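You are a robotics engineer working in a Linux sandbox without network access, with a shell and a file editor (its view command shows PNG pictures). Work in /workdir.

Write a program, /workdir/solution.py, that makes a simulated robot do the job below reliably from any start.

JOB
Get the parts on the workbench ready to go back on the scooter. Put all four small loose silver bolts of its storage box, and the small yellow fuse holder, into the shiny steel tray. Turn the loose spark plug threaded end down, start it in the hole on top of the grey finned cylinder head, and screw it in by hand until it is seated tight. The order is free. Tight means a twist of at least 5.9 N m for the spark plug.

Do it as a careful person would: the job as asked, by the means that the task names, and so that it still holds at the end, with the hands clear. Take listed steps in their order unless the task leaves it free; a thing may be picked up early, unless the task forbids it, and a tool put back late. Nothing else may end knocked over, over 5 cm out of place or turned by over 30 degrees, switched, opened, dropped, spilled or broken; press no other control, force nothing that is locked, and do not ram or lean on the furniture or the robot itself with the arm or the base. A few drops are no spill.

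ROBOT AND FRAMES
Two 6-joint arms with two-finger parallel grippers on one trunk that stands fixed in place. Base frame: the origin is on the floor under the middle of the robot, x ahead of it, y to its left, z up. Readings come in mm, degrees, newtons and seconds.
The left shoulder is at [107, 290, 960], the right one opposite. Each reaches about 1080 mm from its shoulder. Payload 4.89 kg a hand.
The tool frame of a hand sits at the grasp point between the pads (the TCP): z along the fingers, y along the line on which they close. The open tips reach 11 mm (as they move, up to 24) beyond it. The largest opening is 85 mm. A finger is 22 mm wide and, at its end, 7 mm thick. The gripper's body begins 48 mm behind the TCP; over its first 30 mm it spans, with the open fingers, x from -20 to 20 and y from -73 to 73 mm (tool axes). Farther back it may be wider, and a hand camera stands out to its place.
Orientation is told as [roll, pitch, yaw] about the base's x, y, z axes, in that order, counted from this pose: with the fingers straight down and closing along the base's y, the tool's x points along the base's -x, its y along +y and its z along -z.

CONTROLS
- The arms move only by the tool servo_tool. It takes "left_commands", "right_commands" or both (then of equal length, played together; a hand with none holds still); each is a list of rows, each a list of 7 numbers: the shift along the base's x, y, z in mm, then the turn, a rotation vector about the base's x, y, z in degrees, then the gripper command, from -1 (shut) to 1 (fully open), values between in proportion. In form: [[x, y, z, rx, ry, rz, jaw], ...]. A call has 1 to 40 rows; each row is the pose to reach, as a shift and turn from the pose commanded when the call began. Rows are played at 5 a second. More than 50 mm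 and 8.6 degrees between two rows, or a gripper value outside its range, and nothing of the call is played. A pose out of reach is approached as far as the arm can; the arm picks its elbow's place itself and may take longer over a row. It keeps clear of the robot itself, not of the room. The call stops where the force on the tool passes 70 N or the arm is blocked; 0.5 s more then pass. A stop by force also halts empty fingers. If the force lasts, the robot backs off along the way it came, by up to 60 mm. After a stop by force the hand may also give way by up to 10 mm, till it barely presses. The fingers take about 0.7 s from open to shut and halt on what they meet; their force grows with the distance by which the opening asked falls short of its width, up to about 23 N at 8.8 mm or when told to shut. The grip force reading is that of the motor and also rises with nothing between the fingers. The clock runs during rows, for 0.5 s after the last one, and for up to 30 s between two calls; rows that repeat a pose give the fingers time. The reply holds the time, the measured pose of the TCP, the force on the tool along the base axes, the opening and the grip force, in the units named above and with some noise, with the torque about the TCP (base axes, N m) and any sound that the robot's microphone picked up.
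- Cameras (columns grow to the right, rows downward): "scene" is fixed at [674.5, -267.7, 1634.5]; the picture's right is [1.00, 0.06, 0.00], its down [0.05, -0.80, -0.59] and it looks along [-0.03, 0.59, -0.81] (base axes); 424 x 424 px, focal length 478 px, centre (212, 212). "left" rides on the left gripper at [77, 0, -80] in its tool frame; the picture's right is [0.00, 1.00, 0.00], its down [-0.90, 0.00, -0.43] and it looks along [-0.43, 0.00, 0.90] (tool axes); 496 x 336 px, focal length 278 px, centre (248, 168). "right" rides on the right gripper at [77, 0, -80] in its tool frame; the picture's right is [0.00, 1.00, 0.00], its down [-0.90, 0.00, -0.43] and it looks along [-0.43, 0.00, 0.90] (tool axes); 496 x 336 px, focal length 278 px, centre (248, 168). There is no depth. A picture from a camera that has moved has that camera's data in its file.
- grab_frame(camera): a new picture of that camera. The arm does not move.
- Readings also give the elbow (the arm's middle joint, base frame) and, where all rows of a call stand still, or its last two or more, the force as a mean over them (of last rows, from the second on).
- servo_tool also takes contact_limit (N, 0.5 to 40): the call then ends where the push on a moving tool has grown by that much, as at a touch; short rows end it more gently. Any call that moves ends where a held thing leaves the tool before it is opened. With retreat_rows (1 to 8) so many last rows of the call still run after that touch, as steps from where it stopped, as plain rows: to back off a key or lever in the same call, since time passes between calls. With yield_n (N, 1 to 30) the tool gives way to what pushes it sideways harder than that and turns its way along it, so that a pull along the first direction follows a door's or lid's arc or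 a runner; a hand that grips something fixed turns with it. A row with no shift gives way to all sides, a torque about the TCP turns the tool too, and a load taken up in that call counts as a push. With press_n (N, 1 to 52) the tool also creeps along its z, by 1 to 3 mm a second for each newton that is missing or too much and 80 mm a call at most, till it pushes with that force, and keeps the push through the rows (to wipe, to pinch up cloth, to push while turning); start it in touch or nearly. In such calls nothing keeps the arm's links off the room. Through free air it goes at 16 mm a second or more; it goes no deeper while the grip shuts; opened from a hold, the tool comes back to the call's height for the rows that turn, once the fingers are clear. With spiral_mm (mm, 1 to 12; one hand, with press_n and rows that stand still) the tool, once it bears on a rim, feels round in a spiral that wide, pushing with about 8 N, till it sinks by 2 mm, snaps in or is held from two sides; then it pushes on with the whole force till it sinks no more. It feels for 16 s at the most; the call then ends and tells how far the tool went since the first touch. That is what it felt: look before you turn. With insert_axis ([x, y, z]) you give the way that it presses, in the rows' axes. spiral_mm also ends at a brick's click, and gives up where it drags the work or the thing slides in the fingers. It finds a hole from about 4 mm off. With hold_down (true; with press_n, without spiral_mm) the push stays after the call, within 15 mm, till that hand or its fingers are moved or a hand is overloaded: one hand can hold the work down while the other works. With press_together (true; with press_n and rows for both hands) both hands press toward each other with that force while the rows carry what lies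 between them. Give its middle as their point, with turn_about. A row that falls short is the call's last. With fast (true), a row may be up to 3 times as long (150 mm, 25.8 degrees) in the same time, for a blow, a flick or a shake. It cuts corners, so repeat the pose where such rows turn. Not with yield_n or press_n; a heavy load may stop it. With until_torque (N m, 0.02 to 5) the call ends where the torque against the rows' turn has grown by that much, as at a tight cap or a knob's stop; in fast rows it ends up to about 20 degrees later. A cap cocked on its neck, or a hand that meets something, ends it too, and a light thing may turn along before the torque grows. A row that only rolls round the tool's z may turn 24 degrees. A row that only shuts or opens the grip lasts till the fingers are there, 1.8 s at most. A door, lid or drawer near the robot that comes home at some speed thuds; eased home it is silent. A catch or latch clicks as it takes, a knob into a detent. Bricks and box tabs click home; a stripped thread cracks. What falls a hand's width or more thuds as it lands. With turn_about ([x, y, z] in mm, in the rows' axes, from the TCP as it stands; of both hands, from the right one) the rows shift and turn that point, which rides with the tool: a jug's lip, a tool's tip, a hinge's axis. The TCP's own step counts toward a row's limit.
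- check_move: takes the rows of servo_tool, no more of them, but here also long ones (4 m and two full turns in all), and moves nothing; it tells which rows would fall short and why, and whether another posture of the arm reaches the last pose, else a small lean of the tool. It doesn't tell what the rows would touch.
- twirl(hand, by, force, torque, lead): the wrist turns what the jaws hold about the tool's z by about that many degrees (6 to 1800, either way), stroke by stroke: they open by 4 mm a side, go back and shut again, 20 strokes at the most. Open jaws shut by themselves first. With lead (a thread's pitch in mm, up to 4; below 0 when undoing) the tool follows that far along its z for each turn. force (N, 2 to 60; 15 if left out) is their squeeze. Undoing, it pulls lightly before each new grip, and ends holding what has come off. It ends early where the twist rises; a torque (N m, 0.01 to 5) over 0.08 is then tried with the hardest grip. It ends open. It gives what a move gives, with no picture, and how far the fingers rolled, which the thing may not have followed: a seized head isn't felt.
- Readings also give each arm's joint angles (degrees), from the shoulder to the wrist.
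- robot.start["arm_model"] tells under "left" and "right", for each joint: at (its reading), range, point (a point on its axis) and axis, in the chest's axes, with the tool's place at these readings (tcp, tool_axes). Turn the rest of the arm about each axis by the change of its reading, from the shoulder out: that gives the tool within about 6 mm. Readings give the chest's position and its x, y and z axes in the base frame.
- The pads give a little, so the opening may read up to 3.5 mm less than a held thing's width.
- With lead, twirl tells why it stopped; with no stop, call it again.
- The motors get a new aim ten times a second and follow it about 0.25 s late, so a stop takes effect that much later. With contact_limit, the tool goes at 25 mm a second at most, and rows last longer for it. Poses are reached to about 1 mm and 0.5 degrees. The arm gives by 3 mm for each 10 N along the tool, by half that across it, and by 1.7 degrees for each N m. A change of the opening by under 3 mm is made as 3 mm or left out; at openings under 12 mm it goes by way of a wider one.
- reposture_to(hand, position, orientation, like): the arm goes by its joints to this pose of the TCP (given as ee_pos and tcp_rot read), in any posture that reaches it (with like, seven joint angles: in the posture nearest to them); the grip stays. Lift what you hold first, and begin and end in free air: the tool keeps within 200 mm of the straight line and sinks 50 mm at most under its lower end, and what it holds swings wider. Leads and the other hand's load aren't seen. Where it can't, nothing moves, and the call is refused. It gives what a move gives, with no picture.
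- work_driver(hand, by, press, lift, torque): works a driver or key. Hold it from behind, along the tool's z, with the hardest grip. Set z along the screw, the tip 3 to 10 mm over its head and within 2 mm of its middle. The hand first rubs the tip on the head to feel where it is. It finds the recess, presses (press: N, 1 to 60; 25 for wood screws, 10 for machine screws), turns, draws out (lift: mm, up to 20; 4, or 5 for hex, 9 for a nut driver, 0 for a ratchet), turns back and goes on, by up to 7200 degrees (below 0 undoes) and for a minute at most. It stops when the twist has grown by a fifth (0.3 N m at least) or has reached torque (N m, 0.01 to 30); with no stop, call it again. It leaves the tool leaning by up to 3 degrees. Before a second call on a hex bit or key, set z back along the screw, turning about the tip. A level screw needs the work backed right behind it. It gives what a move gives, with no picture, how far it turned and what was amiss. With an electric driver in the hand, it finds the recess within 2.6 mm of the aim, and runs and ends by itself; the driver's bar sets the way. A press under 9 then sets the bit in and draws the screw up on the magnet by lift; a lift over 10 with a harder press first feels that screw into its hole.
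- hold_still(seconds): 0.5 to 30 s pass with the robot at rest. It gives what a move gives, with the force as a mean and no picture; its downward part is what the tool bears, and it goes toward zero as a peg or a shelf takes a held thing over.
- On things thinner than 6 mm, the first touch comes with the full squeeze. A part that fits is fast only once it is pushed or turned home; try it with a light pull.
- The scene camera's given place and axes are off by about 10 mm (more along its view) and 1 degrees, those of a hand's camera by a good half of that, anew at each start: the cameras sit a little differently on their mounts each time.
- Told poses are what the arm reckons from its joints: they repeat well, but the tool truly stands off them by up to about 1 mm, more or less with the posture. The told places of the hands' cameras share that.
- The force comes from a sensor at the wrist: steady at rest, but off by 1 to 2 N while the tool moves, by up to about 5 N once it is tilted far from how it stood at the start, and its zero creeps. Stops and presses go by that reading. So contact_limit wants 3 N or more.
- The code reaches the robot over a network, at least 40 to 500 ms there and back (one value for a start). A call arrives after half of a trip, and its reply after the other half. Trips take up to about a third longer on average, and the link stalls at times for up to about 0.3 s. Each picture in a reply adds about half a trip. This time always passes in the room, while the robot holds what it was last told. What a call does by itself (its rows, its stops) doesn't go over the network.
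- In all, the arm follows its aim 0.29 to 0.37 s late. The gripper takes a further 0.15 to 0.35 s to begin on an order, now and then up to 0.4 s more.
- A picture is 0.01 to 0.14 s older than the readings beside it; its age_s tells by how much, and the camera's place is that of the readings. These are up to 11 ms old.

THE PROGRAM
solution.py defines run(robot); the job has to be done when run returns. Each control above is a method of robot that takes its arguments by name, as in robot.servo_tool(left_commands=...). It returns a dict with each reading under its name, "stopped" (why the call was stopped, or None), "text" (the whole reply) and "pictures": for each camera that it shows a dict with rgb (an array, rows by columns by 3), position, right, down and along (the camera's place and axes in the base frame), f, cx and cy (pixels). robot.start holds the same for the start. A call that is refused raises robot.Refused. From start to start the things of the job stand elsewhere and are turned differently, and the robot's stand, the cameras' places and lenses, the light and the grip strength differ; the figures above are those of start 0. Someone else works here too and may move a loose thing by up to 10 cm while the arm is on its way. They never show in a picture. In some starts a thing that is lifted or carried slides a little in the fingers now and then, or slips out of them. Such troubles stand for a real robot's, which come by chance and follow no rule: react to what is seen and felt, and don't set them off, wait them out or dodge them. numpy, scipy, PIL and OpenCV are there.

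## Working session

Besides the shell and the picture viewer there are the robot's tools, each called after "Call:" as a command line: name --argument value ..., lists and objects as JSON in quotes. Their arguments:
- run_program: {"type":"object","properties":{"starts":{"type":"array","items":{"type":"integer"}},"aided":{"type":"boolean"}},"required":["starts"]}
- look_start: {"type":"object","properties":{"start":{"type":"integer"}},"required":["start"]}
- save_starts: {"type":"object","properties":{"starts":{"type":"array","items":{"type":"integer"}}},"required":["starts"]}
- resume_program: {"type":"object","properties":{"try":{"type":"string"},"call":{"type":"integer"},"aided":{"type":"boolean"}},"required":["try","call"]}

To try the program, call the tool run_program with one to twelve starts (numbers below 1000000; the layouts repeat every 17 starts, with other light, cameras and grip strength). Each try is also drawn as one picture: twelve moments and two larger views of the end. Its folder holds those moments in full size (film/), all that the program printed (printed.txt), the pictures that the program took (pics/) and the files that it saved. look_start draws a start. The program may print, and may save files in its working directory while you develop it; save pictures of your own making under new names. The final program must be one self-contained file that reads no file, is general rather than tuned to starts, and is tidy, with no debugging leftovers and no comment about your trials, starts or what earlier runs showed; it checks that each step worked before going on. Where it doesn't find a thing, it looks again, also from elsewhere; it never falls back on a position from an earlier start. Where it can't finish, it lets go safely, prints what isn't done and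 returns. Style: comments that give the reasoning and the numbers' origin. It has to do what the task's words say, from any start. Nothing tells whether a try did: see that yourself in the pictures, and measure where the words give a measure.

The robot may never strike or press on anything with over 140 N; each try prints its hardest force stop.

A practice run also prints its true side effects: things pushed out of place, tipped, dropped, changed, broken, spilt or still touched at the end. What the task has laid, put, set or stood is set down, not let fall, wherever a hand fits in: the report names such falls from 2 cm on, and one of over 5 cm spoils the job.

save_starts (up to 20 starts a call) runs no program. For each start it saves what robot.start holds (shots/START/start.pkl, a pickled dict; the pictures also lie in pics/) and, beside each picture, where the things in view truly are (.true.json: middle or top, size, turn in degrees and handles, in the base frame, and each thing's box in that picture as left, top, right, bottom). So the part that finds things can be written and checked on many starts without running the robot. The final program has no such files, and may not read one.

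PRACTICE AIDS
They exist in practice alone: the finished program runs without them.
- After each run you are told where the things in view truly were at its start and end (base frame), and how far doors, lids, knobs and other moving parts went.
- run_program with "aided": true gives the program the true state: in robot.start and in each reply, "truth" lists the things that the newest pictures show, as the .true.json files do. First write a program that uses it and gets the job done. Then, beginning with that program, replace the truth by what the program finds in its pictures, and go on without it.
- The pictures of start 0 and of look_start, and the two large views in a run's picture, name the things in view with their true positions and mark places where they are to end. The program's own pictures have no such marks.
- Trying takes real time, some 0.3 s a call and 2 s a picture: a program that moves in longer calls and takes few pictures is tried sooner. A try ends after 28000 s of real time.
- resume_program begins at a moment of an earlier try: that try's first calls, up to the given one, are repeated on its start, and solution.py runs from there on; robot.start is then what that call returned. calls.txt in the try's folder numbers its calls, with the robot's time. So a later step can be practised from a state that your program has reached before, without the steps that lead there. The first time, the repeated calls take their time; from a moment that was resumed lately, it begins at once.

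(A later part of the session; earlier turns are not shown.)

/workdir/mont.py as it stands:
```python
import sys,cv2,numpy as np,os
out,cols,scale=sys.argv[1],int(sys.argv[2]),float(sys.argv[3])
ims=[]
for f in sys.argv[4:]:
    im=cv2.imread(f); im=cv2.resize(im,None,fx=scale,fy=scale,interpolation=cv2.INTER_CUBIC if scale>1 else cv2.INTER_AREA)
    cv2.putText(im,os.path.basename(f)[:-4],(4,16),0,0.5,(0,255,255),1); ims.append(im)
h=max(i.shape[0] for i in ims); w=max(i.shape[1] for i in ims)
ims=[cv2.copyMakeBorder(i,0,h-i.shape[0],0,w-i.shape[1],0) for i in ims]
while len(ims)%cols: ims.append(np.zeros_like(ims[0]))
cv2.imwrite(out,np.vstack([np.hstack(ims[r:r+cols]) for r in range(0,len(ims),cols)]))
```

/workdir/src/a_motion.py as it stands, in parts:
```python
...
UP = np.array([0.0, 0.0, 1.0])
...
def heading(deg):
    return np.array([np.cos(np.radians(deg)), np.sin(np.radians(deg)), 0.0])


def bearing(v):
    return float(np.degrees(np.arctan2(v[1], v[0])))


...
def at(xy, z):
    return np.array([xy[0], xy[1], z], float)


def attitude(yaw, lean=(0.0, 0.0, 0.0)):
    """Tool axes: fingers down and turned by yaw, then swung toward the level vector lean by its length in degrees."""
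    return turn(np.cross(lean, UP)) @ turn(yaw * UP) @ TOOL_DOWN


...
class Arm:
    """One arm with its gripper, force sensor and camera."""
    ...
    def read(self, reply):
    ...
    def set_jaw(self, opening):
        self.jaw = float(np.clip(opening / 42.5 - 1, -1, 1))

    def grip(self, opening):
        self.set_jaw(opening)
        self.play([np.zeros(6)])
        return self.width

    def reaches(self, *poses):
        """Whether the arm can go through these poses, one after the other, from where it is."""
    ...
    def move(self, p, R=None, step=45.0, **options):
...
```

```bash
cd /workdir && cat runs/019_start2/printed.txt | head -70 | cut -c1-150; cat runs/019_start1/calls.txt | head -24 | cut -c1-300; ls runs/019_start2/pics | head -20
```

```text
down [ 0.2 -0.3 -0.2] None
10.4
foot [29.2 -0.4 52.8] [ 0.7 -0.   0.7]
   grip centre-hole [-234.   60.  -90.] tilt 90 yaw -90.0 [800.0, 816.0] in hand [ 5.8 -0.3 29.5] w 10.4
   up centre-hole [-235.   60.   60.] tilt 90 yaw -90.0 [950.0, 966.0] in hand [ 5.   0.1 29.4] w 10.4
   over centre-hole [ 0.  1. 92.] tilt 1 yaw 57.0 [957.0, 1023.0] in hand [ 5.8  0.3 30. ] w 10.4
TRIAL (0, 0) 0
   above centre-hole [ 0.  0. 37.] tilt 1 yaw 72.0 [902.0, 968.0] in hand [ 5.8  0.1 29.4] w 10.4
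  touch foot [-0.3 -0.4 -0.9] [0.3 0.1 0.9] True
  push foot [-0.2 -0.4 -0.8] [0.2 0.  4. ]
   pushed centre-hole [ 0.  0. 32.] tilt 0 yaw 72.0 [897.0, 963.0] in hand [ 5.9 -0.1 29.6] w 10.4
  turned foot [-0.1 -0.5 -1.1] [ 1.3 -1.4  6.7]
   turned centre-hole [ 0.  0. 32.] tilt 0 yaw 44.0 [897.0, 963.0] in hand [ 5.8 -0.  29.3] w 10.4
  pull foot [-0.4 -0.3 -1.1] [-2.4  1.2 -7.4]
   pulled centre-hole [ 0.  0. 32.] tilt 0 yaw 44.0 [897.0, 963.0] in hand [ 5.8 -0.  29.3] w 10.4
  back foot [-1.   0.1  1.7] [ 0.4  0.5 -1.7]
  lift foot [-0.3 -0.4 13.8] [ 0.6  0.3 -1.9] False
   lifted centre-hole [ 0.  0. 46.] tilt 1 yaw 92.0 [911.0, 978.0] in hand [ 6.3 -0.2 30.1] w 10.4
TRIAL (1.5, 0) 0
   above centre-hole [ 1.  0. 37.] tilt 0 yaw 72.0 [902.0, 968.0] in hand [ 6.1  0.1 29. ] w 10.4
  touch foot [ 0.8 -0.9 -0.6] [ 0.4 -0.3  0.3] True
  push foot [ 0.8 -0.9 -0.5] [ 0.4 -0.2  3.8]
   pushed centre-hole [ 0.  0. 32.] tilt 0 yaw 73.0 [897.0, 963.0] in hand [ 6.8  0.2 29.1] w 10.4
  turned foot [ 0.5 -1.  -0.9] [-1.5 -2.1  7.3]
   turned centre-hole [ 0.  0. 32.] tilt 0 yaw 43.0 [897.0, 963.0] in hand [ 6.5 -0.2 28.8] w 10.4
  pull foot [ 0.5 -0.9 -0.9] [-2.9 -1.   0. ]
   pulled centre-hole [ 0.  0. 32.] tilt 0 yaw 44.0 [897.0, 963.0] in hand [ 6.6 -0.3 28.9] w 10.4
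  back foot [ 0.9 -0.8  1.5] [ 1.1  0.6 -1.6]
  lift foot [ 1.1 -0.7 13.5] [ 0.8  0.3 -1.9] False
   lifted centre-hole [ 0.  0. 46.] tilt 0 yaw 93.0 [911.0, 977.0] in hand [ 6.9  0.4 29.1] w 10.4
TRIAL (0, 2.5) 0
   above centre-hole [ 0.  3. 37.] tilt 0 yaw 73.0 [901.0, 968.0] in hand [ 6.3  0.  29. ] w 10.4
  touch foot [0.6 2.  0.3] [0.1 0.2 1.2] True
  push foot [0.5 2.1 0.4] [-0.3  0.3  6. ]
   pushed centre-hole [ 0.  3. 33.] tilt 1 yaw 73.0 [898.0, 964.0] in hand [ 6.5  0.3 29.3] w 10.4
  turned foot [0.6 2.7 0.4] [0.  0.8 6.6]
   turned centre-hole [ 0.  3. 33.] tilt 0 yaw 43.0 [898.0, 964.0] in hand [ 6.5 -0.7 29.3] w 10.4
  pull foot [0.5 2.8 2.4] [-0.5  0.5  2. ]
   pulled centre-hole [ 0.  3. 35.] tilt 0 yaw 43.0 [900.0, 966.0] in hand [ 6.5 -0.7 29.4] w 10.4
  back foot [0.1 3.  3. ] [ 0.5  1.  -1.7]
  lift foot [ 0.6  2.5 14.4] [ 0.6  0.9 -2.2] False
   lifted centre-hole [ 0.  3. 47.] tilt 0 yaw 93.0 [912.0, 978.0] in hand [ 6.6  0.  29.2] w 10.4
TRIAL (-3.5, 0) 0
   above centre-hole [-4.  2. 36.] tilt 0 yaw 73.0 [901.0, 967.0] in hand [ 6.5  0.1 29.3] w 10.4
  touch foot [-2.8  1.4  0.5] [0.3 0.  1.2] True
  push foot [-3.   1.5  0.5] [0.2 0.1 4.3]
   pushed centre-hole [-4.  2. 33.] tilt 0 yaw 73.0 [898.0, 964.0] in hand [ 6.8 -0.3 29.1] w 10.4
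  turned foot [-2.9  1.7  0.5] [-1.3 -0.5  6. ]
   turned centre-hole [-3.  3. 33.] tilt 1 yaw 43.0 [898.0, 964.0] in hand [ 6.8  0.2 29.1] w 10.4
  pull foot [-3.2  1.6  2.5] [-0.7  0.   2.4]
   pulled centre-hole [-3.  3. 35.] tilt 0 yaw 43.0 [900.0, 966.0] in hand [ 6.8  0.5 29.2] w 10.4
  back foot [-3.2  1.   2.9] [ 0.7  0.8 -1.7]
  lift foot [-3.5  1.4 14.7] [ 0.4  0.5 -1.8] False
   lifted centre-hole [-4.  2. 47.] tilt 0 yaw 93.0 [912.0, 978.0] in hand [ 6.7  0.2 29.5] w 10.4
TRIAL (0, 0) 5
   above centre-hole [-3.  2. 36.] tilt 5 yaw 72.0 [901.0, 968.0] in hand [ 6.7  0.5 29.3] w 10.4
  touch foot [0.4 0.2 0.3] [0.6 0.1 0.8] True
  push foot [0.4 0.1 0.4] [0.2 0.1 3.9]
   pushed centre-hole [-3.  2. 33.] tilt 5 yaw 72.0 [897.0, 964.0] in hand [ 6.5  0.3 29. ] w 10.4
  turned foot [ 0.5 -0.   0.1] [-0.9 -1.6  7.3]
   turned centre-hole [-2.  3. 33.] tilt 6 yaw 43.0 [897.0, 964.0] in hand [ 6.3 -0.4 28.8] w 10.4
  pull foot [0.5 0.3 2.1] [-0.1  0.4  2.2]
   pulled centre-hole [-2.  3. 35.] tilt 5 yaw 43.0 [899.0, 966.0] in hand [ 6.3 -0.5 28.8] w 10.4
  back foot [0.3 0.3 2.7] [ 1.3  0.9 -2.2]
  lift foot [ 0.5  0.4 14.4] [ 1.1  0.5 -2.1] False
   lifted centre-hole [-3.  1. 47.] tilt 5 yaw 93.0 [911.0, 978.0] in hand [ 6.3  0.2 29.3] w 10.4
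TRIAL (0, 0) -10
   above centre-hole [ 5. -1. 36.] tilt 10 yaw 73.0 [900.0, 968.0] in hand [ 6.9  0.1 29.2] w 10.4
  touch foot [0.5 0.1 1. ] [-0.2 -0.4  0.8] True
  push foot [ 0.1 -0.3  1. ] [-0.1 -0.2  3.5]
1 2.4 s servo_tool
2 5.2 s servo_tool
3 11.2 s servo_tool
4 12.6 s servo_tool
5 12.8 s grab_frame
6 14.1 s servo_tool
7 15.3 s servo_tool
8 15.5 s grab_frame
9 17.0 s servo_tool
10 17.2 s grab_frame
11 18.9 s servo_tool
12 19.1 s grab_frame
13 21.1 s servo_tool
14 25.5 s servo_tool
15 25.7 s grab_frame
16 27.4 s servo_tool
17 28.4 s servo_tool
18 29.6 s hold_still
19 29.8 s grab_frame
20 31.9 s servo_tool
21 33.3 s servo_tool
22 33.5 s grab_frame
23 36.0 s servo_tool
24 36.1 s grab_frame
000_left.json
000_left.png
000_right.json
000_right.png
000_scene.json
000_scene.png
006_left.json
006_left.png
009_left.json
009_left.png
012_left.json
012_left.png
014_left.json
014_left.png
018_left.json
018_left.png
023_left.json
023_left.png
026_left.json
026_left.png
```

```bash
cd /workdir && P=runs/019_start2/pics; ls $P | grep png | sed -n 4,16p | tr '\n' ' '; python3 mont.py v/a.png 3 1.2 $P/006_left.png $P/009_left.png $P/014_left.png $P/018_left.png $P/023_left.png $P/026_left.png
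```

```text
006_left.png 009_left.png 012_left.png 014_left.png 018_left.png 023_left.png 026_left.png 029_left.png 031_left.png 035_left.png 040_left.png 043_left.png 046_left.png 
```

View /workdir/v/a.png

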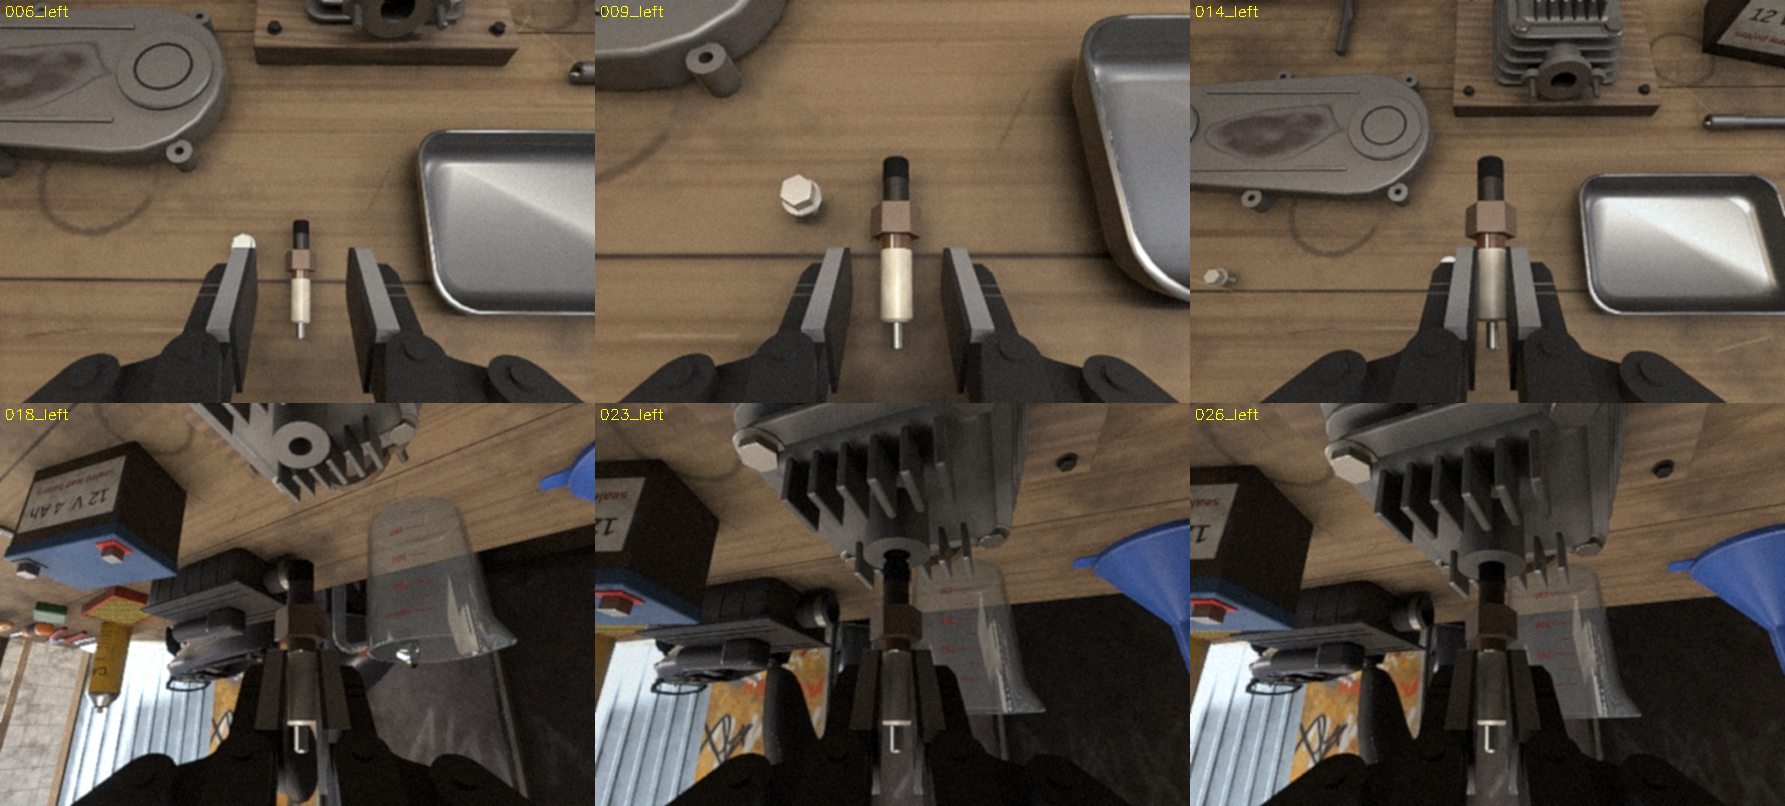

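```bash
cd /workdir && cat > solution.py <<'E'
import sys,time,pickle; sys.path.insert(0,'/workdir/src')
from a_motion import *
np.set_printoptions(precision=1,suppress=True,linewidth=160)
def tr(rep,name): 
    t=[t for t in rep['truth'] if t['name']==name]
    return t[0] if t else None
def run(robot):
    A={s:Arm(robot,s) for s in ('left','right')}
    park={'left':[350,480,1150],'right':[350,-480,1150]}
    for s in A: A[s].move(park[s],attitude(0))
    pl=tr(robot.grab_frame(camera='scene'),'spark plug')
    a=A['left' if pl['centre'][1]>-50 else 'right']
    home=np.array(pl['centre'])
    out=open('log.txt','w')
    for n in range(3):
        c=np.array(pl['centre'])
        ax=heading(pl['yaw']+90)
        Rg=attitude(bearing(ax)+180,ax*45)
        p=c-11*ax+UP*3-Rg[:,2]*20
        a.set_jaw(30)
        if not a.reaches((p+80*UP,Rg),(p,Rg)): print('no reach',file=out); return
        a.move(p+80*UP,Rg); a.move(p+10*UP,Rg); a.move(p,Rg,step=10,contact_limit=5)
        a.grip(0); print('grip',a.width,a.reply[a.side+'_grip_force'],a.reply['clock'],file=out)
        if a.width<5: return
        last=None
        for k in range(7):
            s=a.move(p+(70 if k%2==0 else 170)*UP+[0,(-1)**k*50,0])
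            t=tr(robot.grab_frame(camera=a.side),'spark plug')
            if t is None: t=tr(robot.grab_frame(camera='scene'),'spark plug')
            now=np.r_[a.R.T@(t['centre']-a.p),t['tilt'],a.width]
            if last is None or np.abs(now-last).max()>1.5 or s: print(k,a.reply['clock'],now,s,file=out); last=now
            if a.width<5 or s: break
        if a.width>5 and not s:
            a.move(p+10*UP); a.move(p,step=5,contact_limit=4); a.grip(30)
        a.move(at(a.p,950)); pl=tr(robot.grab_frame(camera='scene'),'spark plug'); print(pl,file=out)
        if pl is None: return
E
```

```text
(no output)
```

Call:
run_program --starts '[1,3,4,5,7,8,10,11]' --aided true

```text
start 1: the program crashed; ended at 6 s after 3 calls; force stops 0; side effects: none; picture: runs/020_start1/film.png
truly, at the start (base frame, mm): box bolt middle [450.0, -107.0, 807.0], turned -93.0 degrees; parts tray middle [550.0, -20.0, 812.0], turned -90.0 degrees; box bolt middle [420.0, -27.0, 807.0], turned -96.0 degrees; box bolt middle [331.0, 251.0, 811.0], turned 37.0 degrees; box bolt middle [356.0, 1.0, 811.0], turned -106.0 degrees; fuse holder middle [517.0, 269.0, 806.0], turned 89.0 degrees; cylinder head middle [750.0, 70.0, 849.0], turned -90.0 degrees; drive case cover middle [650.0, 319.0, 813.0], turned -90.0 degrees; spark plug middle [516.0, 130.0, 808.0], turned -90.0 degrees; plug spanner middle [840.0, 357.0, 811.0], turned 0.0 degrees; scooter battery middle [770.0, -150.0, 850.0], turned -15.0 degrees; 8 mm T-wrench middle [665.0, -202.0, 806.0], turned 0.0 degrees
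truly, at the end (base frame, mm): box bolt middle [450.0, -107.0, 807.0], turned -93.0 degrees; parts tray middle [550.0, -20.0, 812.0], turned -90.0 degrees; box bolt middle [420.0, -27.0, 807.0], turned -96.0 degrees; box bolt middle [331.0, 251.0, 811.0], turned 37.0 degrees; box bolt middle [356.0, 1.0, 811.0], turned -106.0 degrees; fuse holder middle [517.0, 269.0, 806.0], turned 89.0 degrees; cylinder head middle [750.0, 70.0, 849.0], turned -90.0 degrees
Traceback (most recent call last):
  File "solution.py", line 12, in run
    a=A['left' if pl['centre'][1]>-50 else 'right']
                  ~~^^^^^^^^^^
TypeError: 'NoneType' object is not subscriptable

start 3: the program crashed; ended at 5 s after 3 calls; force stops 0; side effects: none; picture: runs/020_start3/film.png
truly, at the start (base frame, mm): box bolt middle [500.0, -257.0, 807.0], turned -93.0 degrees; parts tray middle [600.0, -170.0, 812.0], turned -90.0 degrees; box bolt middle [470.0, -177.0, 807.0], turned -96.0 degrees; box bolt middle [702.0, -153.0, 811.0], turned -160.0 degrees; box bolt middle [532.0, 227.0, 811.0], turned -22.0 degrees; fuse holder middle [454.0, -57.0, 806.0], turned -23.0 degrees; cylinder head middle [800.0, -80.0, 849.0], turned -90.0 degrees; drive case cover middle [700.0, 169.0, 813.0], turned -90.0 degrees; spark plug middle [566.0, -20.0, 808.0], turned -90.0 degrees; 8 mm T-wrench middle [715.0, -352.0, 806.0], turned 0.0 degrees; scooter battery middle [820.0, -300.0, 850.0], turned -15.0 degrees
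truly, at the end (base frame, mm): box bolt middle [500.0, -257.0, 807.0], turned -93.0 degrees; parts tray middle [600.0, -170.0, 812.0], turned -90.0 degrees; box bolt middle [470.0, -177.0, 807.0], turned -96.0 degrees; box bolt middle [702.0, -153.0, 811.0], turned -160.0 degrees; box bolt middle [532.0, 227.0, 811.0], turned -22.0 degrees; fuse holder middle [454.0, -57.0, 806.0], turned -23.0 degrees; cylinder head middle [800.0, -80.0, 849.0], turned -90.0 degrees
Traceback (most recent call last):
  File "solution.py", line 12, in run
    a=A['left' if pl['centre'][1]>-50 else 'right']
                  ~~^^^^^^^^^^
TypeError: 'NoneType' object is not subscriptable

start 4: the program crashed; ended at 5 s after 3 calls; force stops 0; side effects: none; picture: runs/020_start4/film.png
truly, at the start (base frame, mm): box bolt middle [450.0, -207.0, 807.0], turned -93.0 degrees; parts tray middle [577.0, -92.0, 812.0], turned -177.0 degrees; box bolt middle [420.0, -127.0, 807.0], turned -96.0 degrees; box bolt middle [512.0, 128.0, 811.0], turned 52.0 degrees; box bolt middle [555.0, 221.0, 811.0], turned 156.0 degrees; fuse holder middle [365.0, -166.0, 806.0], turned -82.0 degrees; cylinder head middle [750.0, -30.0, 849.0], turned -90.0 degrees; scooter battery middle [770.0, -250.0, 850.0], turned -15.0 degrees; 8 mm T-wrench middle [665.0, -302.0, 806.0], turned 0.0 degrees; drive case cover middle [650.0, 219.0, 813.0], turned -90.0 degrees; spark plug middle [516.0, 30.0, 808.0], turned -90.0 degrees; air box lid middle [980.0, -320.0, 871.0], turned -90.0 degrees; plug spanner middle [840.0, 257.0, 811.0], turned 0.0 degrees
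truly, at the end (base frame, mm): box bolt middle [450.0, -207.0, 807.0], turned -93.0 degrees; parts tray middle [577.0, -92.0, 812.0], turned -177.0 degrees; box bolt middle [420.0, -127.0, 807.0], turned -96.0 degrees; box bolt middle [512.0, 128.0, 811.0], turned 52.0 degrees; box bolt middle [555.0, 221.0, 811.0], turned 156.0 degrees; fuse holder middle [365.0, -166.0, 806.0], turned -82.0 degrees; cylinder head middle [750.0, -30.0, 849.0], turned -90.0 degrees
Traceback (most recent call last):
  File "solution.py", line 12, in run
    a=A['left' if pl['centre'][1]>-50 else 'right']
                  ~~^^^^^^^^^^
TypeError: 'NoneType' object is not subscriptable

start 5: the program crashed; ended at 5 s after 3 calls; force stops 0; side effects: none; picture: runs/020_start5/film.png
truly, at the start (base frame, mm): box bolt middle [400.0, -57.0, 807.0], turned -93.0 degrees; parts tray middle [411.0, -168.0, 812.0], turned 25.0 degrees; box bolt middle [308.0, 92.0, 811.0], turned 159.0 degrees; box bolt middle [409.0, 20.0, 811.0], turned -148.0 degrees; fuse holder middle [370.0, 161.0, 806.0], turned -171.0 degrees; cylinder head middle [700.0, 120.0, 849.0], turned -90.0 degrees; 8 mm T-wrench middle [615.0, -152.0, 806.0], turned 0.0 degrees; scooter battery middle [720.0, -100.0, 850.0], turned -15.0 degrees; drive case cover middle [600.0, 369.0, 813.0], turned -90.0 degrees; spark plug middle [466.0, 180.0, 808.0], turned -90.0 degrees; plug spanner middle [790.0, 407.0, 811.0], turned 0.0 degrees; air box lid middle [930.0, -170.0, 871.0], turned -90.0 degrees
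truly, at the end (base frame, mm): box bolt middle [400.0, -57.0, 807.0], turned -93.0 degrees; parts tray middle [411.0, -168.0, 812.0], turned 25.0 degrees; box bolt middle [308.0, 92.0, 811.0], turned 159.0 degrees; box bolt middle [409.0, 20.0, 811.0], turned -148.0 degrees; fuse holder middle [370.0, 161.0, 806.0], turned -171.0 degrees; cylinder head middle [700.0, 120.0, 849.0], turned -90.0 degrees; drive case cover middle [600.0, 369.0, 813.0], turned -90.0 degrees
Traceback (most recent call last):
  File "solution.py", line 12, in run
    a=A['left' if pl['centre'][1]>-50 else 'right']
                  ~~^^^^^^^^^^
TypeError: 'NoneType' object is not subscriptable

start 7: the program crashed; ended at 6 s after 3 calls; force stops 0; side effects: none; picture: runs/020_start7/film.png
truly, at the start (base frame, mm): box bolt middle [400.0, -157.0, 807.0], turned -93.0 degrees; parts tray middle [500.0, -70.0, 812.0], turned -90.0 degrees; box bolt middle [370.0, -77.0, 807.0], turned -96.0 degrees; box bolt middle [454.0, -184.0, 811.0], turned -119.0 degrees; box bolt middle [478.0, 31.0, 811.0], turned 112.0 degrees; fuse holder middle [330.0, 172.0, 806.0], turned 99.0 degrees; cylinder head middle [700.0, 20.0, 849.0], turned -90.0 degrees; 8 mm T-wrench middle [615.0, -252.0, 806.0], turned 0.0 degrees; scooter battery middle [720.0, -200.0, 850.0], turned -15.0 degrees; drive case cover middle [600.0, 269.0, 813.0], turned -90.0 degrees; spark plug middle [466.0, 80.0, 808.0], turned -90.0 degrees; air box lid middle [930.0, -270.0, 871.0], turned -90.0 degrees; air filter box middle [930.0, -250.0, 825.0], turned -90.0 degrees; plug spanner middle [790.0, 307.0, 811.0], turned 0.0 degrees
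truly, at the end (base frame, mm): box bolt middle [400.0, -157.0, 807.0], turned -93.0 degrees; parts tray middle [500.0, -70.0, 812.0], turned -90.0 degrees; box bolt middle [370.0, -77.0, 807.0], turned -96.0 degrees; box bolt middle [454.0, -184.0, 811.0], turned -119.0 degrees; box bolt middle [478.0, 31.0, 811.0], turned 112.0 degrees; fuse holder middle [330.0, 172.0, 806.0], turned 99.0 degrees; cylinder head middle [700.0, 20.0, 849.0], turned -90.0 degrees
Traceback (most recent call last):
  File "solution.py", line 12, in run
    a=A['left' if pl['centre'][1]>-50 else 'right']
                  ~~^^^^^^^^^^
TypeError: 'NoneType' object is not subscriptable

start 8: the program crashed; ended at 6 s after 3 calls; force stops 0; side effects: none; picture: runs/020_start8/film.png
truly, at the start (base frame, mm): box bolt middle [400.0, -257.0, 807.0], turned -93.0 degrees; parts tray middle [500.0, -170.0, 812.0], turned -90.0 degrees; box bolt middle [370.0, -177.0, 807.0], turned -96.0 degrees; box bolt middle [505.0, 53.0, 811.0], turned 142.0 degrees; box bolt middle [318.0, 133.0, 811.0], turned 100.0 degrees; fuse holder middle [286.0, -21.0, 806.0], turned -90.0 degrees; cylinder head middle [700.0, -80.0, 849.0], turned -90.0 degrees; drive case cover middle [600.0, 169.0, 813.0], turned -90.0 degrees; plug spanner middle [790.0, 207.0, 811.0], turned 0.0 degrees; scooter battery middle [720.0, -300.0, 850.0], turned -15.0 degrees; 8 mm T-wrench middle [615.0, -352.0, 806.0], turned 0.0 degrees; spark plug middle [466.0, -20.0, 808.0], turned -90.0 degrees; motor oil bottle middle [960.0, 260.0, 911.0], turned -80.0 degrees; funnel middle [940.0, 100.0, 862.0], turned -90.0 degrees; air box lid middle [930.0, -370.0, 871.0], turned -90.0 degrees
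truly, at the end (base frame, mm): box bolt middle [400.0, -257.0, 807.0], turned -93.0 degrees; parts tray middle [500.0, -170.0, 812.0], turned -90.0 degrees; box bolt middle [370.0, -177.0, 807.0], turned -96.0 degrees; box bolt middle [505.0, 53.0, 811.0], turned 142.0 degrees; box bolt middle [318.0, 133.0, 811.0], turned 100.0 degrees; fuse holder middle [286.0, -21.0, 806.0], turned -90.0 degrees; cylinder head middle [700.0, -80.0, 849.0], turned -90.0 degrees; 8 mm T-wrench middle [615.0, -352.0, 806.0], turned 0.0 degrees
Traceback (most recent call last):
  File "solution.py", line 12, in run
    a=A['left' if pl['centre'][1]>-50 else 'right']
                  ~~^^^^^^^^^^
TypeError: 'NoneType' object is not subscriptable

start 10: the program crashed; ended at 5 s after 3 calls; force stops 0; side effects: none; picture: runs/020_start10/film.png
truly, at the start (base frame, mm): box bolt middle [500.0, -257.0, 807.0], turned -93.0 degrees; parts tray middle [600.0, -115.0, 812.0], turned 167.0 degrees; box bolt middle [470.0, -177.0, 807.0], turned -96.0 degrees; box bolt middle [486.0, 14.0, 811.0], turned 101.0 degrees; box bolt middle [485.0, 210.0, 811.0], turned 83.0 degrees; fuse holder middle [559.0, 51.0, 806.0], turned -59.0 degrees; cylinder head middle [800.0, -80.0, 849.0], turned -90.0 degrees; spark plug middle [566.0, -20.0, 808.0], turned -90.0 degrees; scooter battery middle [820.0, -300.0, 850.0], turned -15.0 degrees; 8 mm T-wrench middle [715.0, -352.0, 806.0], turned 0.0 degrees; drive case cover middle [700.0, 169.0, 813.0], turned -90.0 degrees
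truly, at the end (base frame, mm): box bolt middle [500.0, -257.0, 807.0], turned -93.0 degrees; parts tray middle [600.0, -115.0, 812.0], turned 167.0 degrees; box bolt middle [470.0, -177.0, 807.0], turned -96.0 degrees; box bolt middle [486.0, 14.0, 811.0], turned 101.0 degrees; box bolt middle [485.0, 210.0, 811.0], turned 83.0 degrees; fuse holder middle [559.0, 51.0, 806.0], turned -59.0 degrees; cylinder head middle [800.0, -80.0, 849.0], turned -90.0 degrees
Traceback (most recent call last):
  File "solution.py", line 12, in run
    a=A['left' if pl['centre'][1]>-50 else 'right']
                  ~~^^^^^^^^^^
TypeError: 'NoneType' object is not subscriptable

start 11: the program crashed; ended at 6 s after 3 calls; force stops 0; side effects: none; picture: runs/020_start11/film.png
truly, at the start (base frame, mm): box bolt middle [350.0, -307.0, 807.0], turned -93.0 degrees; parts tray middle [450.0, -220.0, 812.0], turned -90.0 degrees; box bolt middle [320.0, -227.0, 807.0], turned -96.0 degrees; box bolt middle [303.0, 35.0, 811.0], turned -102.0 degrees; box bolt middle [373.0, -144.0, 811.0], turned -133.0 degrees; fuse holder middle [365.0, 16.0, 806.0], turned -2.0 degrees; cylinder head middle [650.0, -130.0, 849.0], turned -90.0 degrees; spark plug middle [416.0, -70.0, 808.0], turned -90.0 degrees; drive case cover middle [550.0, 119.0, 813.0], turned -90.0 degrees; 8 mm T-wrench middle [565.0, -402.0, 806.0], turned 0.0 degrees; scooter battery middle [670.0, -350.0, 850.0], turned -15.0 degrees; plug spanner middle [740.0, 157.0, 811.0], turned 0.0 degrees
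truly, at the end (base frame, mm): box bolt middle [350.0, -307.0, 807.0], turned -93.0 degrees; parts tray middle [450.0, -220.0, 812.0], turned -90.0 degrees; box bolt middle [320.0, -227.0, 807.0], turned -96.0 degrees; box bolt middle [303.0, 35.0, 811.0], turned -102.0 degrees; box bolt middle [373.0, -144.0, 811.0], turned -133.0 degrees; fuse holder middle [365.0, 16.0, 806.0], turned -2.0 degrees; cylinder head middle [650.0, -130.0, 849.0], turned -90.0 degrees; 8 mm T-wrench middle [565.0, -402.0, 806.0], turned 0.0 degrees
Traceback (most recent call last):
  File "solution.py", line 12, in run
    a=A['left' if pl['centre'][1]>-50 else 'right']
                  ~~^^^^^^^^^^
TypeError: 'NoneType' object is not subscriptable
```

```bash
cd /workdir && for d in runs/020_*; do echo $d; cut -c1-200 $d/log.txt | sed "s/'name': 'spark plug', //; s/'size': \[18.0, 16.0, 66.0\], //"; done
```

```text
runs/020_start1
runs/020_start10
runs/020_start11
runs/020_start3
runs/020_start4
runs/020_start5
runs/020_start7
runs/020_start8cut: runs/020_start1/log.txt: No such file or directory
cut: runs/020_start10/log.txt: No such file or directory
cut: runs/020_start11/log.txt: No such file or directory
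cut: runs/020_start3/log.txt: No such file or directory
cut: runs/020_start4/log.txt: No such file or directory
cut: runs/020_start5/log.txt: No such file or directory
cut: runs/020_start7/log.txt: No such file or directory
cut: runs/020_start8/log.txt: No such file or directory
```

```bash
cd /workdir && python3 - <<'E'
s=open('solution.py').read()
s=s.replace("pl=tr(robot.grab_frame(camera='scene'),'spark plug')\n    a=","pl=tr(robot.start,'spark plug')\n    a=")
s=s.replace("            if t is None: t=tr(robot.grab_frame(camera='scene'),'spark plug')\n","            if t is None: print(k,a.reply['clock'],'not seen',a.width,s,file=out); break\n")
s=s.replace("a.move(at(a.p,950)); pl=tr(robot.grab_frame(camera='scene'),'spark plug')","a.move(at(a.p,950)); a.move(at(home,1000),attitude(0)); pl=tr(robot.grab_frame(camera=a.side),'spark plug')")
open('solution.py','w').write(s)
E
```

```text
(no output)
```

Call:
run_program --starts '[1]' --aided true

```text
start 1: the program ran to its end; ended at 98 s after 62 calls; force stops 0; side effects: none; picture: runs/021_start1/film.png
truly, at the start (base frame, mm): box bolt middle [450.0, -107.0, 807.0], turned -93.0 degrees; parts tray middle [550.0, -20.0, 812.0], turned -90.0 degrees; box bolt middle [420.0, -27.0, 807.0], turned -96.0 degrees; box bolt middle [331.0, 251.0, 811.0], turned 37.0 degrees; box bolt middle [356.0, 1.0, 811.0], turned -106.0 degrees; fuse holder middle [517.0, 269.0, 806.0], turned 89.0 degrees; cylinder head middle [750.0, 70.0, 849.0], turned -90.0 degrees; drive case cover middle [650.0, 319.0, 813.0], turned -90.0 degrees; spark plug middle [516.0, 130.0, 808.0], turned -90.0 degrees; plug spanner middle [840.0, 357.0, 811.0], turned 0.0 degrees; scooter battery middle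 [770.0, -150.0, 850.0], turned -15.0 degrees; 8 mm T-wrench middle [665.0, -202.0, 806.0], turned 0.0 degrees
truly, at the end (base frame, mm): box bolt middle [450.0, -107.0, 807.0], turned -93.0 degrees; parts tray middle [550.0, -20.0, 812.0], turned -90.0 degrees; box bolt middle [420.0, -27.0, 807.0], turned -96.0 degrees; box bolt middle [331.0, 251.0, 811.0], turned 37.0 degrees; box bolt middle [356.0, 1.0, 811.0], turned -106.0 degrees; fuse holder middle [517.0, 269.0, 806.0], turned 89.0 degrees; cylinder head middle [750.0, 70.0, 849.0], turned -90.0 degrees; spark plug middle [359.0, 63.0, 808.0], turned -129.0 degrees; drive case cover middle [650.0, 319.0, 813.0], turned -90.0 degrees; scooter battery middle [770.0, -150.0, 850.0], turned -15.0 degrees; plug spanner middle [840.0, 357.0, 811.0], turned 0.0 degrees; 8 mm T-wrench middle [665.0, -202.0, 806.0], turned 0.0 degrees
```

```bash
cd /workdir && for d in runs/021_*; do echo $d; cut -c1-200 $d/log.txt | sed "s/'name': 'spark plug', //; s/'size': \[18.0, 16.0, 66.0\], //"; done
```

```text
runs/021_start1
grip 10.4 40.8 16.7
0 17.9 [ 5.8  0.8 29.4 90.  10.4] None
2 21.6 [-63.1  46.5  62.   90.    0. ] stopped in row 4 (left hand): the held thing left the tool; the commanded pose is now the measured one
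{'centre': [490.0, 133.0, 808.0], 'yaw': -92.0, 'tilt': 90, 'foot_top_z': [800.0, 816.0]}
grip 10.4 40.6 42.4
0 43.7 [ 5.  -0.2 29.9 90.  10.4] None
{'centre': [491.0, 132.0, 808.0], 'yaw': -92.0, 'tilt': 90, 'foot_top_z': [800.0, 816.0]}
grip 10.4 41.2 79.9
0 81.1 [ 6.7  0.3 30.1 90.  10.4] None
4 88.6 [-134.3  121.9  -10.    89.     0. ] stopped in row 4 (left hand): the held thing left the tool; the commanded pose is now the measured one
{'centre': [359.0, 63.0, 808.0], 'yaw': -129.0, 'tilt': 90, 'foot_top_z': [800.0, 816.0]}
```

Call:
run_program --starts '[3,4,5,7,8,10]' --aided true

```text
start 3: the program ran to its end; ended at 117 s after 80 calls; force stops 0; side effects: none; picture: runs/022_start3/film.png
truly, at the start (base frame, mm): box bolt middle [500.0, -257.0, 807.0], turned -93.0 degrees; parts tray middle [600.0, -170.0, 812.0], turned -90.0 degrees; box bolt middle [470.0, -177.0, 807.0], turned -96.0 degrees; box bolt middle [702.0, -153.0, 811.0], turned -160.0 degrees; box bolt middle [532.0, 227.0, 811.0], turned -22.0 degrees; fuse holder middle [454.0, -57.0, 806.0], turned -23.0 degrees; cylinder head middle [800.0, -80.0, 849.0], turned -90.0 degrees; drive case cover middle [700.0, 169.0, 813.0], turned -90.0 degrees; spark plug middle [566.0, -20.0, 808.0], turned -90.0 degrees; 8 mm T-wrench middle [715.0, -352.0, 806.0], turned 0.0 degrees; scooter battery middle [820.0, -300.0, 850.0], turned -15.0 degrees
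truly, at the end (base frame, mm): box bolt middle [500.0, -257.0, 807.0], turned -93.0 degrees; parts tray middle [600.0, -170.0, 812.0], turned -90.0 degrees; box bolt middle [470.0, -177.0, 807.0], turned -96.0 degrees; box bolt middle [702.0, -153.0, 811.0], turned -160.0 degrees; box bolt middle [532.0, 227.0, 811.0], turned -22.0 degrees; fuse holder middle [454.0, -57.0, 806.0], turned -23.0 degrees; cylinder head middle [800.0, -80.0, 849.0], turned -90.0 degrees; spark plug middle [567.0, -21.0, 808.0], turned -91.0 degrees; drive case cover middle [700.0, 169.0, 813.0], turned -90.0 degrees; left bench drawer middle [539.0, -95.0, 670.0], slid to 0.0 (shut 0.0, open 340.0); scooter battery middle [820.0, -300.0, 850.0], turned -15.0 degrees; plug spanner middle [890.0, 207.0, 811.0], turned 0.0 degrees; 8 mm T-wrench middle [715.0, -352.0, 806.0], turned 0.0 degrees
truly, parts that move: left bench drawer slides from 0 (shut) to 340 (open) mm: 0 at the start, 0 to 0 on the way, 0 at the end

start 4: the program ran to its end; ended at 128 s after 80 calls; force stops 0; side effects: none; picture: runs/022_start4/film.png
truly, at the start (base frame, mm): box bolt middle [450.0, -207.0, 807.0], turned -93.0 degrees; parts tray middle [577.0, -92.0, 812.0], turned -177.0 degrees; box bolt middle [420.0, -127.0, 807.0], turned -96.0 degrees; box bolt middle [512.0, 128.0, 811.0], turned 52.0 degrees; box bolt middle [555.0, 221.0, 811.0], turned 156.0 degrees; fuse holder middle [365.0, -166.0, 806.0], turned -82.0 degrees; cylinder head middle [750.0, -30.0, 849.0], turned -90.0 degrees; scooter battery middle [770.0, -250.0, 850.0], turned -15.0 degrees; 8 mm T-wrench middle [665.0, -302.0, 806.0], turned 0.0 degrees; drive case cover middle [650.0,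 219.0, 813.0], turned -90.0 degrees; spark plug middle [516.0, 30.0, 808.0], turned -90.0 degrees; air box lid middle [980.0, -320.0, 871.0], turned -90.0 degrees; plug spanner middle [840.0, 257.0, 811.0], turned 0.0 degrees
truly, at the end (base frame, mm): box bolt middle [450.0, -207.0, 807.0], turned -93.0 degrees; parts tray middle [577.0, -92.0, 812.0], turned -177.0 degrees; box bolt middle [420.0, -127.0, 807.0], turned -96.0 degrees; box bolt middle [512.0, 128.0, 811.0], turned 52.0 degrees; box bolt middle [555.0, 221.0, 811.0], turned 156.0 degrees; fuse holder middle [365.0, -166.0, 806.0], turned -82.0 degrees; cylinder head middle [750.0, -30.0, 849.0], turned -90.0 degrees; spark plug middle [517.0, 30.0, 808.0], turned -90.0 degrees; drive case cover middle [650.0, 219.0, 813.0], turned -90.0 degrees; left bench drawer middle [489.0, -45.0, 670.0], slid to 0.0 (shut 0.0, open 340.0); scooter battery middle [770.0, -250.0, 850.0], turned -15.0 degrees; plug spanner middle [840.0, 257.0, 811.0], turned 0.0 degrees; 8 mm T-wrench middle [665.0, -302.0, 806.0], turned 0.0 degrees
truly, parts that move: left bench drawer slides from 0 (shut) to 340 (open) mm: 0 at the start, 0 to 0 on the way, 0 at the end

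start 5: the program crashed; ended at 61 s after 37 calls; force stops 0; side effects: spark plug is still touched; picture: runs/022_start5/film.png
truly, at the start (base frame, mm): box bolt middle [400.0, -57.0, 807.0], turned -93.0 degrees; parts tray middle [411.0, -168.0, 812.0], turned 25.0 degrees; box bolt middle [308.0, 92.0, 811.0], turned 159.0 degrees; box bolt middle [409.0, 20.0, 811.0], turned -148.0 degrees; fuse holder middle [370.0, 161.0, 806.0], turned -171.0 degrees; cylinder head middle [700.0, 120.0, 849.0], turned -90.0 degrees; 8 mm T-wrench middle [615.0, -152.0, 806.0], turned 0.0 degrees; scooter battery middle [720.0, -100.0, 850.0], turned -15.0 degrees; drive case cover middle [600.0, 369.0, 813.0], turned -90.0 degrees; spark plug middle [466.0, 180.0, 808.0], turned -90.0 degrees; plug spanner middle [790.0, 407.0, 811.0], turned 0.0 degrees; air box lid middle [930.0, -170.0, 871.0], turned -90.0 degrees
truly, at the end (base frame, mm): box bolt middle [400.0, -57.0, 807.0], turned -93.0 degrees; parts tray middle [411.0, -168.0, 812.0], turned 25.0 degrees; box bolt middle [308.0, 92.0, 811.0], turned 159.0 degrees; box bolt middle [409.0, 20.0, 811.0], turned -148.0 degrees; fuse holder middle [370.0, 161.0, 806.0], turned -171.0 degrees; cylinder head middle [700.0, 120.0, 849.0], turned -90.0 degrees; spark plug middle [466.0, 130.0, 978.0], turned -91.0 degrees; drive case cover middle [600.0, 369.0, 813.0], turned -90.0 degrees; scooter battery middle [720.0, -100.0, 850.0], turned -15.0 degrees; 8 mm T-wrench middle [615.0, -152.0, 806.0], turned 0.0 degrees
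Traceback (most recent call last):
  File "solution.py", line 27, in run
    s=a.move(p+(70 if k%2==0 else 170)*UP+[0,(-1)**k*50,0])
  File "/workdir/src/a_motion.py", line 160, in move
    raise Trouble(f"the {self.side} arm does not reach {np.round(p)}")
a_motion.Trouble: the left arm does not reach [441. 230. 895.]

start 7: the program ran to its end; ended at 142 s after 80 calls; force stops 0; side effects: none; picture: runs/022_start7/film.png
truly, at the start (base frame, mm): box bolt middle [400.0, -157.0, 807.0], turned -93.0 degrees; parts tray middle [500.0, -70.0, 812.0], turned -90.0 degrees; box bolt middle [370.0, -77.0, 807.0], turned -96.0 degrees; box bolt middle [454.0, -184.0, 811.0], turned -119.0 degrees; box bolt middle [478.0, 31.0, 811.0], turned 112.0 degrees; fuse holder middle [330.0, 172.0, 806.0], turned 99.0 degrees; cylinder head middle [700.0, 20.0, 849.0], turned -90.0 degrees; 8 mm T-wrench middle [615.0, -252.0, 806.0], turned 0.0 degrees; scooter battery middle [720.0, -200.0, 850.0], turned -15.0 degrees; drive case cover middle [600.0, 269.0, 813.0], turned -90.0 degrees; spark plug middle [466.0, 80.0, 808.0], turned -90.0 degrees; air box lid middle [930.0, -270.0, 871.0], turned -90.0 degrees; air filter box middle [930.0, -250.0, 825.0], turned -90.0 degrees; plug spanner middle [790.0, 307.0, 811.0], turned 0.0 degrees
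truly, at the end (base frame, mm): box bolt middle [400.0, -157.0, 807.0], turned -93.0 degrees; parts tray middle [500.0, -70.0, 812.0], turned -90.0 degrees; box bolt middle [370.0, -77.0, 807.0], turned -96.0 degrees; box bolt middle [454.0, -184.0, 811.0], turned -119.0 degrees; box bolt middle [478.0, 31.0, 811.0], turned 112.0 degrees; fuse holder middle [330.0, 172.0, 806.0], turned 99.0 degrees; cylinder head middle [700.0, 20.0, 849.0], turned -90.0 degrees; spark plug middle [467.0, 78.0, 808.0], turned -89.0 degrees; drive case cover middle [600.0, 269.0, 813.0], turned -90.0 degrees; left bench drawer middle [439.0, 5.0, 670.0], slid to 0.0 (shut 0.0, open 340.0); scooter battery middle [720.0, -200.0, 850.0], turned -15.0 degrees; 8 mm T-wrench middle [615.0, -252.0, 806.0], turned 0.0 degrees
truly, parts that move: left bench drawer slides from 0 (shut) to 340 (open) mm: 0 at the start, 0 to 0 on the way, 0 at the end

start 8: the program ran to its end; ended at 126 s after 80 calls; force stops 0; side effects: none; picture: runs/022_start8/film.png
truly, at the start (base frame, mm): box bolt middle [400.0, -257.0, 807.0], turned -93.0 degrees; parts tray middle [500.0, -170.0, 812.0], turned -90.0 degrees; box bolt middle [370.0, -177.0, 807.0], turned -96.0 degrees; box bolt middle [505.0, 53.0, 811.0], turned 142.0 degrees; box bolt middle [318.0, 133.0, 811.0], turned 100.0 degrees; fuse holder middle [286.0, -21.0, 806.0], turned -90.0 degrees; cylinder head middle [700.0, -80.0, 849.0], turned -90.0 degrees; drive case cover middle [600.0, 169.0, 813.0], turned -90.0 degrees; plug spanner middle [790.0, 207.0, 811.0], turned 0.0 degrees; scooter battery middle [720.0, -300.0, 850.0], turned -15.0 degrees; 8 mm T-wrench middle [615.0, -352.0,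 806.0], turned 0.0 degrees; spark plug middle [466.0, -20.0, 808.0], turned -90.0 degrees; motor oil bottle middle [960.0, 260.0, 911.0], turned -80.0 degrees; funnel middle [940.0, 100.0, 862.0], turned -90.0 degrees; air box lid middle [930.0, -370.0, 871.0], turned -90.0 degrees
truly, at the end (base frame, mm): box bolt middle [400.0, -257.0, 807.0], turned -93.0 degrees; parts tray middle [500.0, -170.0, 812.0], turned -90.0 degrees; box bolt middle [370.0, -177.0, 807.0], turned -96.0 degrees; box bolt middle [505.0, 53.0, 811.0], turned 142.0 degrees; box bolt middle [318.0, 133.0, 811.0], turned 100.0 degrees; fuse holder middle [286.0, -21.0, 806.0], turned -90.0 degrees; cylinder head middle [700.0, -80.0, 849.0], turned -90.0 degrees; spark plug middle [467.0, -21.0, 808.0], turned -90.0 degrees; drive case cover middle [600.0, 169.0, 813.0], turned -90.0 degrees; left bench drawer middle [439.0, -95.0, 670.0], slid to 0.0 (shut 0.0, open 340.0); scooter battery middle [720.0, -300.0, 850.0], turned -15.0 degrees; plug spanner middle [790.0, 207.0, 811.0], turned 0.0 degrees; 8 mm T-wrench middle [615.0, -352.0, 806.0], turned 0.0 degrees
truly, parts that move: left bench drawer slides from 0 (shut) to 340 (open) mm: 0 at the start, 0 to 0 on the way, 0 at the end

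start 10: the program ran to its end; ended at 109 s after 65 calls; force stops 0; side effects: none; picture: runs/022_start10/film.png
truly, at the start (base frame, mm): box bolt middle [500.0, -257.0, 807.0], turned -93.0 degrees; parts tray middle [600.0, -115.0, 812.0], turned 167.0 degrees; box bolt middle [470.0, -177.0, 807.0], turned -96.0 degrees; box bolt middle [486.0, 14.0, 811.0], turned 101.0 degrees; box bolt middle [485.0, 210.0, 811.0], turned 83.0 degrees; fuse holder middle [559.0, 51.0, 806.0], turned -59.0 degrees; cylinder head middle [800.0, -80.0, 849.0], turned -90.0 degrees; spark plug middle [566.0, -20.0, 808.0], turned -90.0 degrees; scooter battery middle [820.0, -300.0, 850.0], turned -15.0 degrees; 8 mm T-wrench middle [715.0, -352.0, 806.0], turned 0.0 degrees; drive case cover middle [700.0, 169.0, 813.0], turned -90.0 degrees
truly, at the end (base frame, mm): box bolt middle [500.0, -257.0, 807.0], turned -93.0 degrees; parts tray middle [600.0, -118.0, 812.0], turned 169.0 degrees; box bolt middle [470.0, -177.0, 807.0], turned -96.0 degrees; box bolt middle [476.0, 6.0, 806.0], turned 116.0 degrees; box bolt middle [485.0, 210.0, 811.0], turned 83.0 degrees; fuse holder middle [559.0, 51.0, 806.0], turned -59.0 degrees; cylinder head middle [800.0, -80.0, 849.0], turned -90.0 degrees; spark plug middle [505.0, 23.0, 808.0], turned 77.0 degrees; drive case cover middle [700.0, 169.0, 813.0], turned -90.0 degrees; left bench drawer middle [539.0, -95.0, 670.0], slid to 0.0 (shut 0.0, open 340.0); scooter battery middle [820.0, -300.0, 850.0], turned -15.0 degrees; plug spanner middle [890.0, 207.0, 811.0], turned 0.0 degrees; 8 mm T-wrench middle [715.0, -352.0, 806.0], turned 0.0 degrees
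truly, parts that move: left bench drawer slides from 0 (shut) to 340 (open) mm: 0 at the start, 0 to 0 on the way, 0 at the end
```

```bash
cd /workdir && for d in runs/022_*; do echo $d; cut -c1-120 $d/log.txt | sed "s/'name': 'spark plug', //; s/'size': \[18.0, 16.0, 66.0\], //"; done
```

```text
runs/022_start10
grip 10.4 36.7 16.9
0 18.1 [ 5.2  0.7 29.3 90.  10.4] None
4 26.6 [ 4.4  0.2 30.8 87.  10.4] None
{'centre': [565.0, -19.0, 808.0], 'yaw': -90.0, 'tilt': 90, 'foot_top_
grip 10.4 36.6 57.0
0 58.3 [ 5.7  0.6 30.6 90.  10.4] None
{'centre': [566.0, -19.0, 808.0], 'yaw': -90.0, 'tilt': 90, 'foot_top_
grip 10.4 37.0 97.1
0 98.7 [-86.2   8.1  36.5  90.    0. ] stopped in row 2 (left hand): the held thing left the tool; the commanded pose is
{'centre': [505.0, 23.0, 808.0], 'yaw': 77.0, 'tilt': 90, 'foot_top_z'
runs/022_start3
grip 10.3 21.1 16.3
0 17.5 [ 5.5  0.4 29.6 90.  10.3] None
{'centre': [566.0, -20.0, 808.0], 'yaw': -90.0, 'tilt': 90, 'foot_top_
grip 10.3 20.6 53.7
0 54.9 [ 5.4  0.4 30.4 90.  10.3] None
{'centre': [568.0, -20.0, 808.0], 'yaw': -91.0, 'tilt': 90, 'foot_top_
grip 10.3 20.8 91.1
0 92.3 [ 4.7 -0.1 29.5 90.  10.3] None
3 97.9 [ 4.1  0.2 28.9 88.  10.3] None
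{'centre': [567.0, -21.0, 808.0], 'yaw': -91.0, 'tilt': 90, 'foot_top_
runs/022_start4
grip 10.4 20.5 16.7
0 18.2 [ 5.2  0.2 28.8 90.  10.4] None
{'centre': [516.0, 29.0, 808.0], 'yaw': -91.0, 'tilt': 90, 'foot_top_z
grip 10.4 20.4 58.2
0 59.6 [ 5.8  0.1 29.7 90.  10.4] None
{'centre': [517.0, 30.0, 808.0], 'yaw': -90.0, 'tilt': 90, 'foot_top_z
grip 10.4 20.7 98.9
0 100.2 [ 5.5  0.3 29.3 90.  10.4] None
{'centre': [517.0, 30.0, 808.0], 'yaw': -90.0, 'tilt': 90, 'foot_top_z
runs/022_start5
grip 10.6 23.8 16.4
0 17.7 [ 5.8  0.5 29.6 90.  10.6] None
{'centre': [466.0, 180.0, 808.0], 'yaw': -91.0, 'tilt': 90, 'foot_top_
grip 10.6 23.6 56.9
0 58.4 [ 5.1 -0.1 29.6 90.  10.6] None
runs/022_start7
grip 10.4 36.7 17.8
0 19.3 [ 5.4  0.3 30.1 90.  10.4] None
6 34.5 [ 4.9  0.4 30.8 87.  10.4] None
{'centre': [466.0, 79.0, 808.0], 'yaw': -90.0, 'tilt': 90, 'foot_top_z
grip 10.4 36.1 64.0
0 65.6 [ 5.9  0.7 30.5 90.  10.4] None
{'centre': [467.0, 79.0, 808.0], 'yaw': -89.0, 'tilt': 90, 'foot_top_z
grip 10.4 36.7 109.7
0 111.2 [ 6.7  0.3 30.4 90.  10.4] None
1 113.7 [ 5.   0.9 29.6 90.  10.4] None
{'centre': [467.0, 78.0, 808.0], 'yaw': -89.0, 'tilt': 90, 'foot_top_z
runs/022_start8
grip 10.4 36.8 17.1
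0 18.4 [ 5.5  0.  28.8 90.  10.4] None
{'centre': [466.0, -21.0, 808.0], 'yaw': -90.0, 'tilt': 90, 'foot_top_
grip 10.4 36.9 57.3
0 58.7 [ 6.6  0.2 29.2 91.  10.4] None
6 71.5 [ 6.2  0.7 30.7 91.  10.4] None
{'centre': [467.0, -21.0, 808.0], 'yaw': -90.0, 'tilt': 90, 'foot_top_
grip 10.4 37.2 97.4
0 98.7 [ 5.4 -0.  29.5 90.  10.4] None
{'centre': [467.0, -21.0, 808.0], 'yaw': -90.0, 'tilt': 90, 'foot_top_
```

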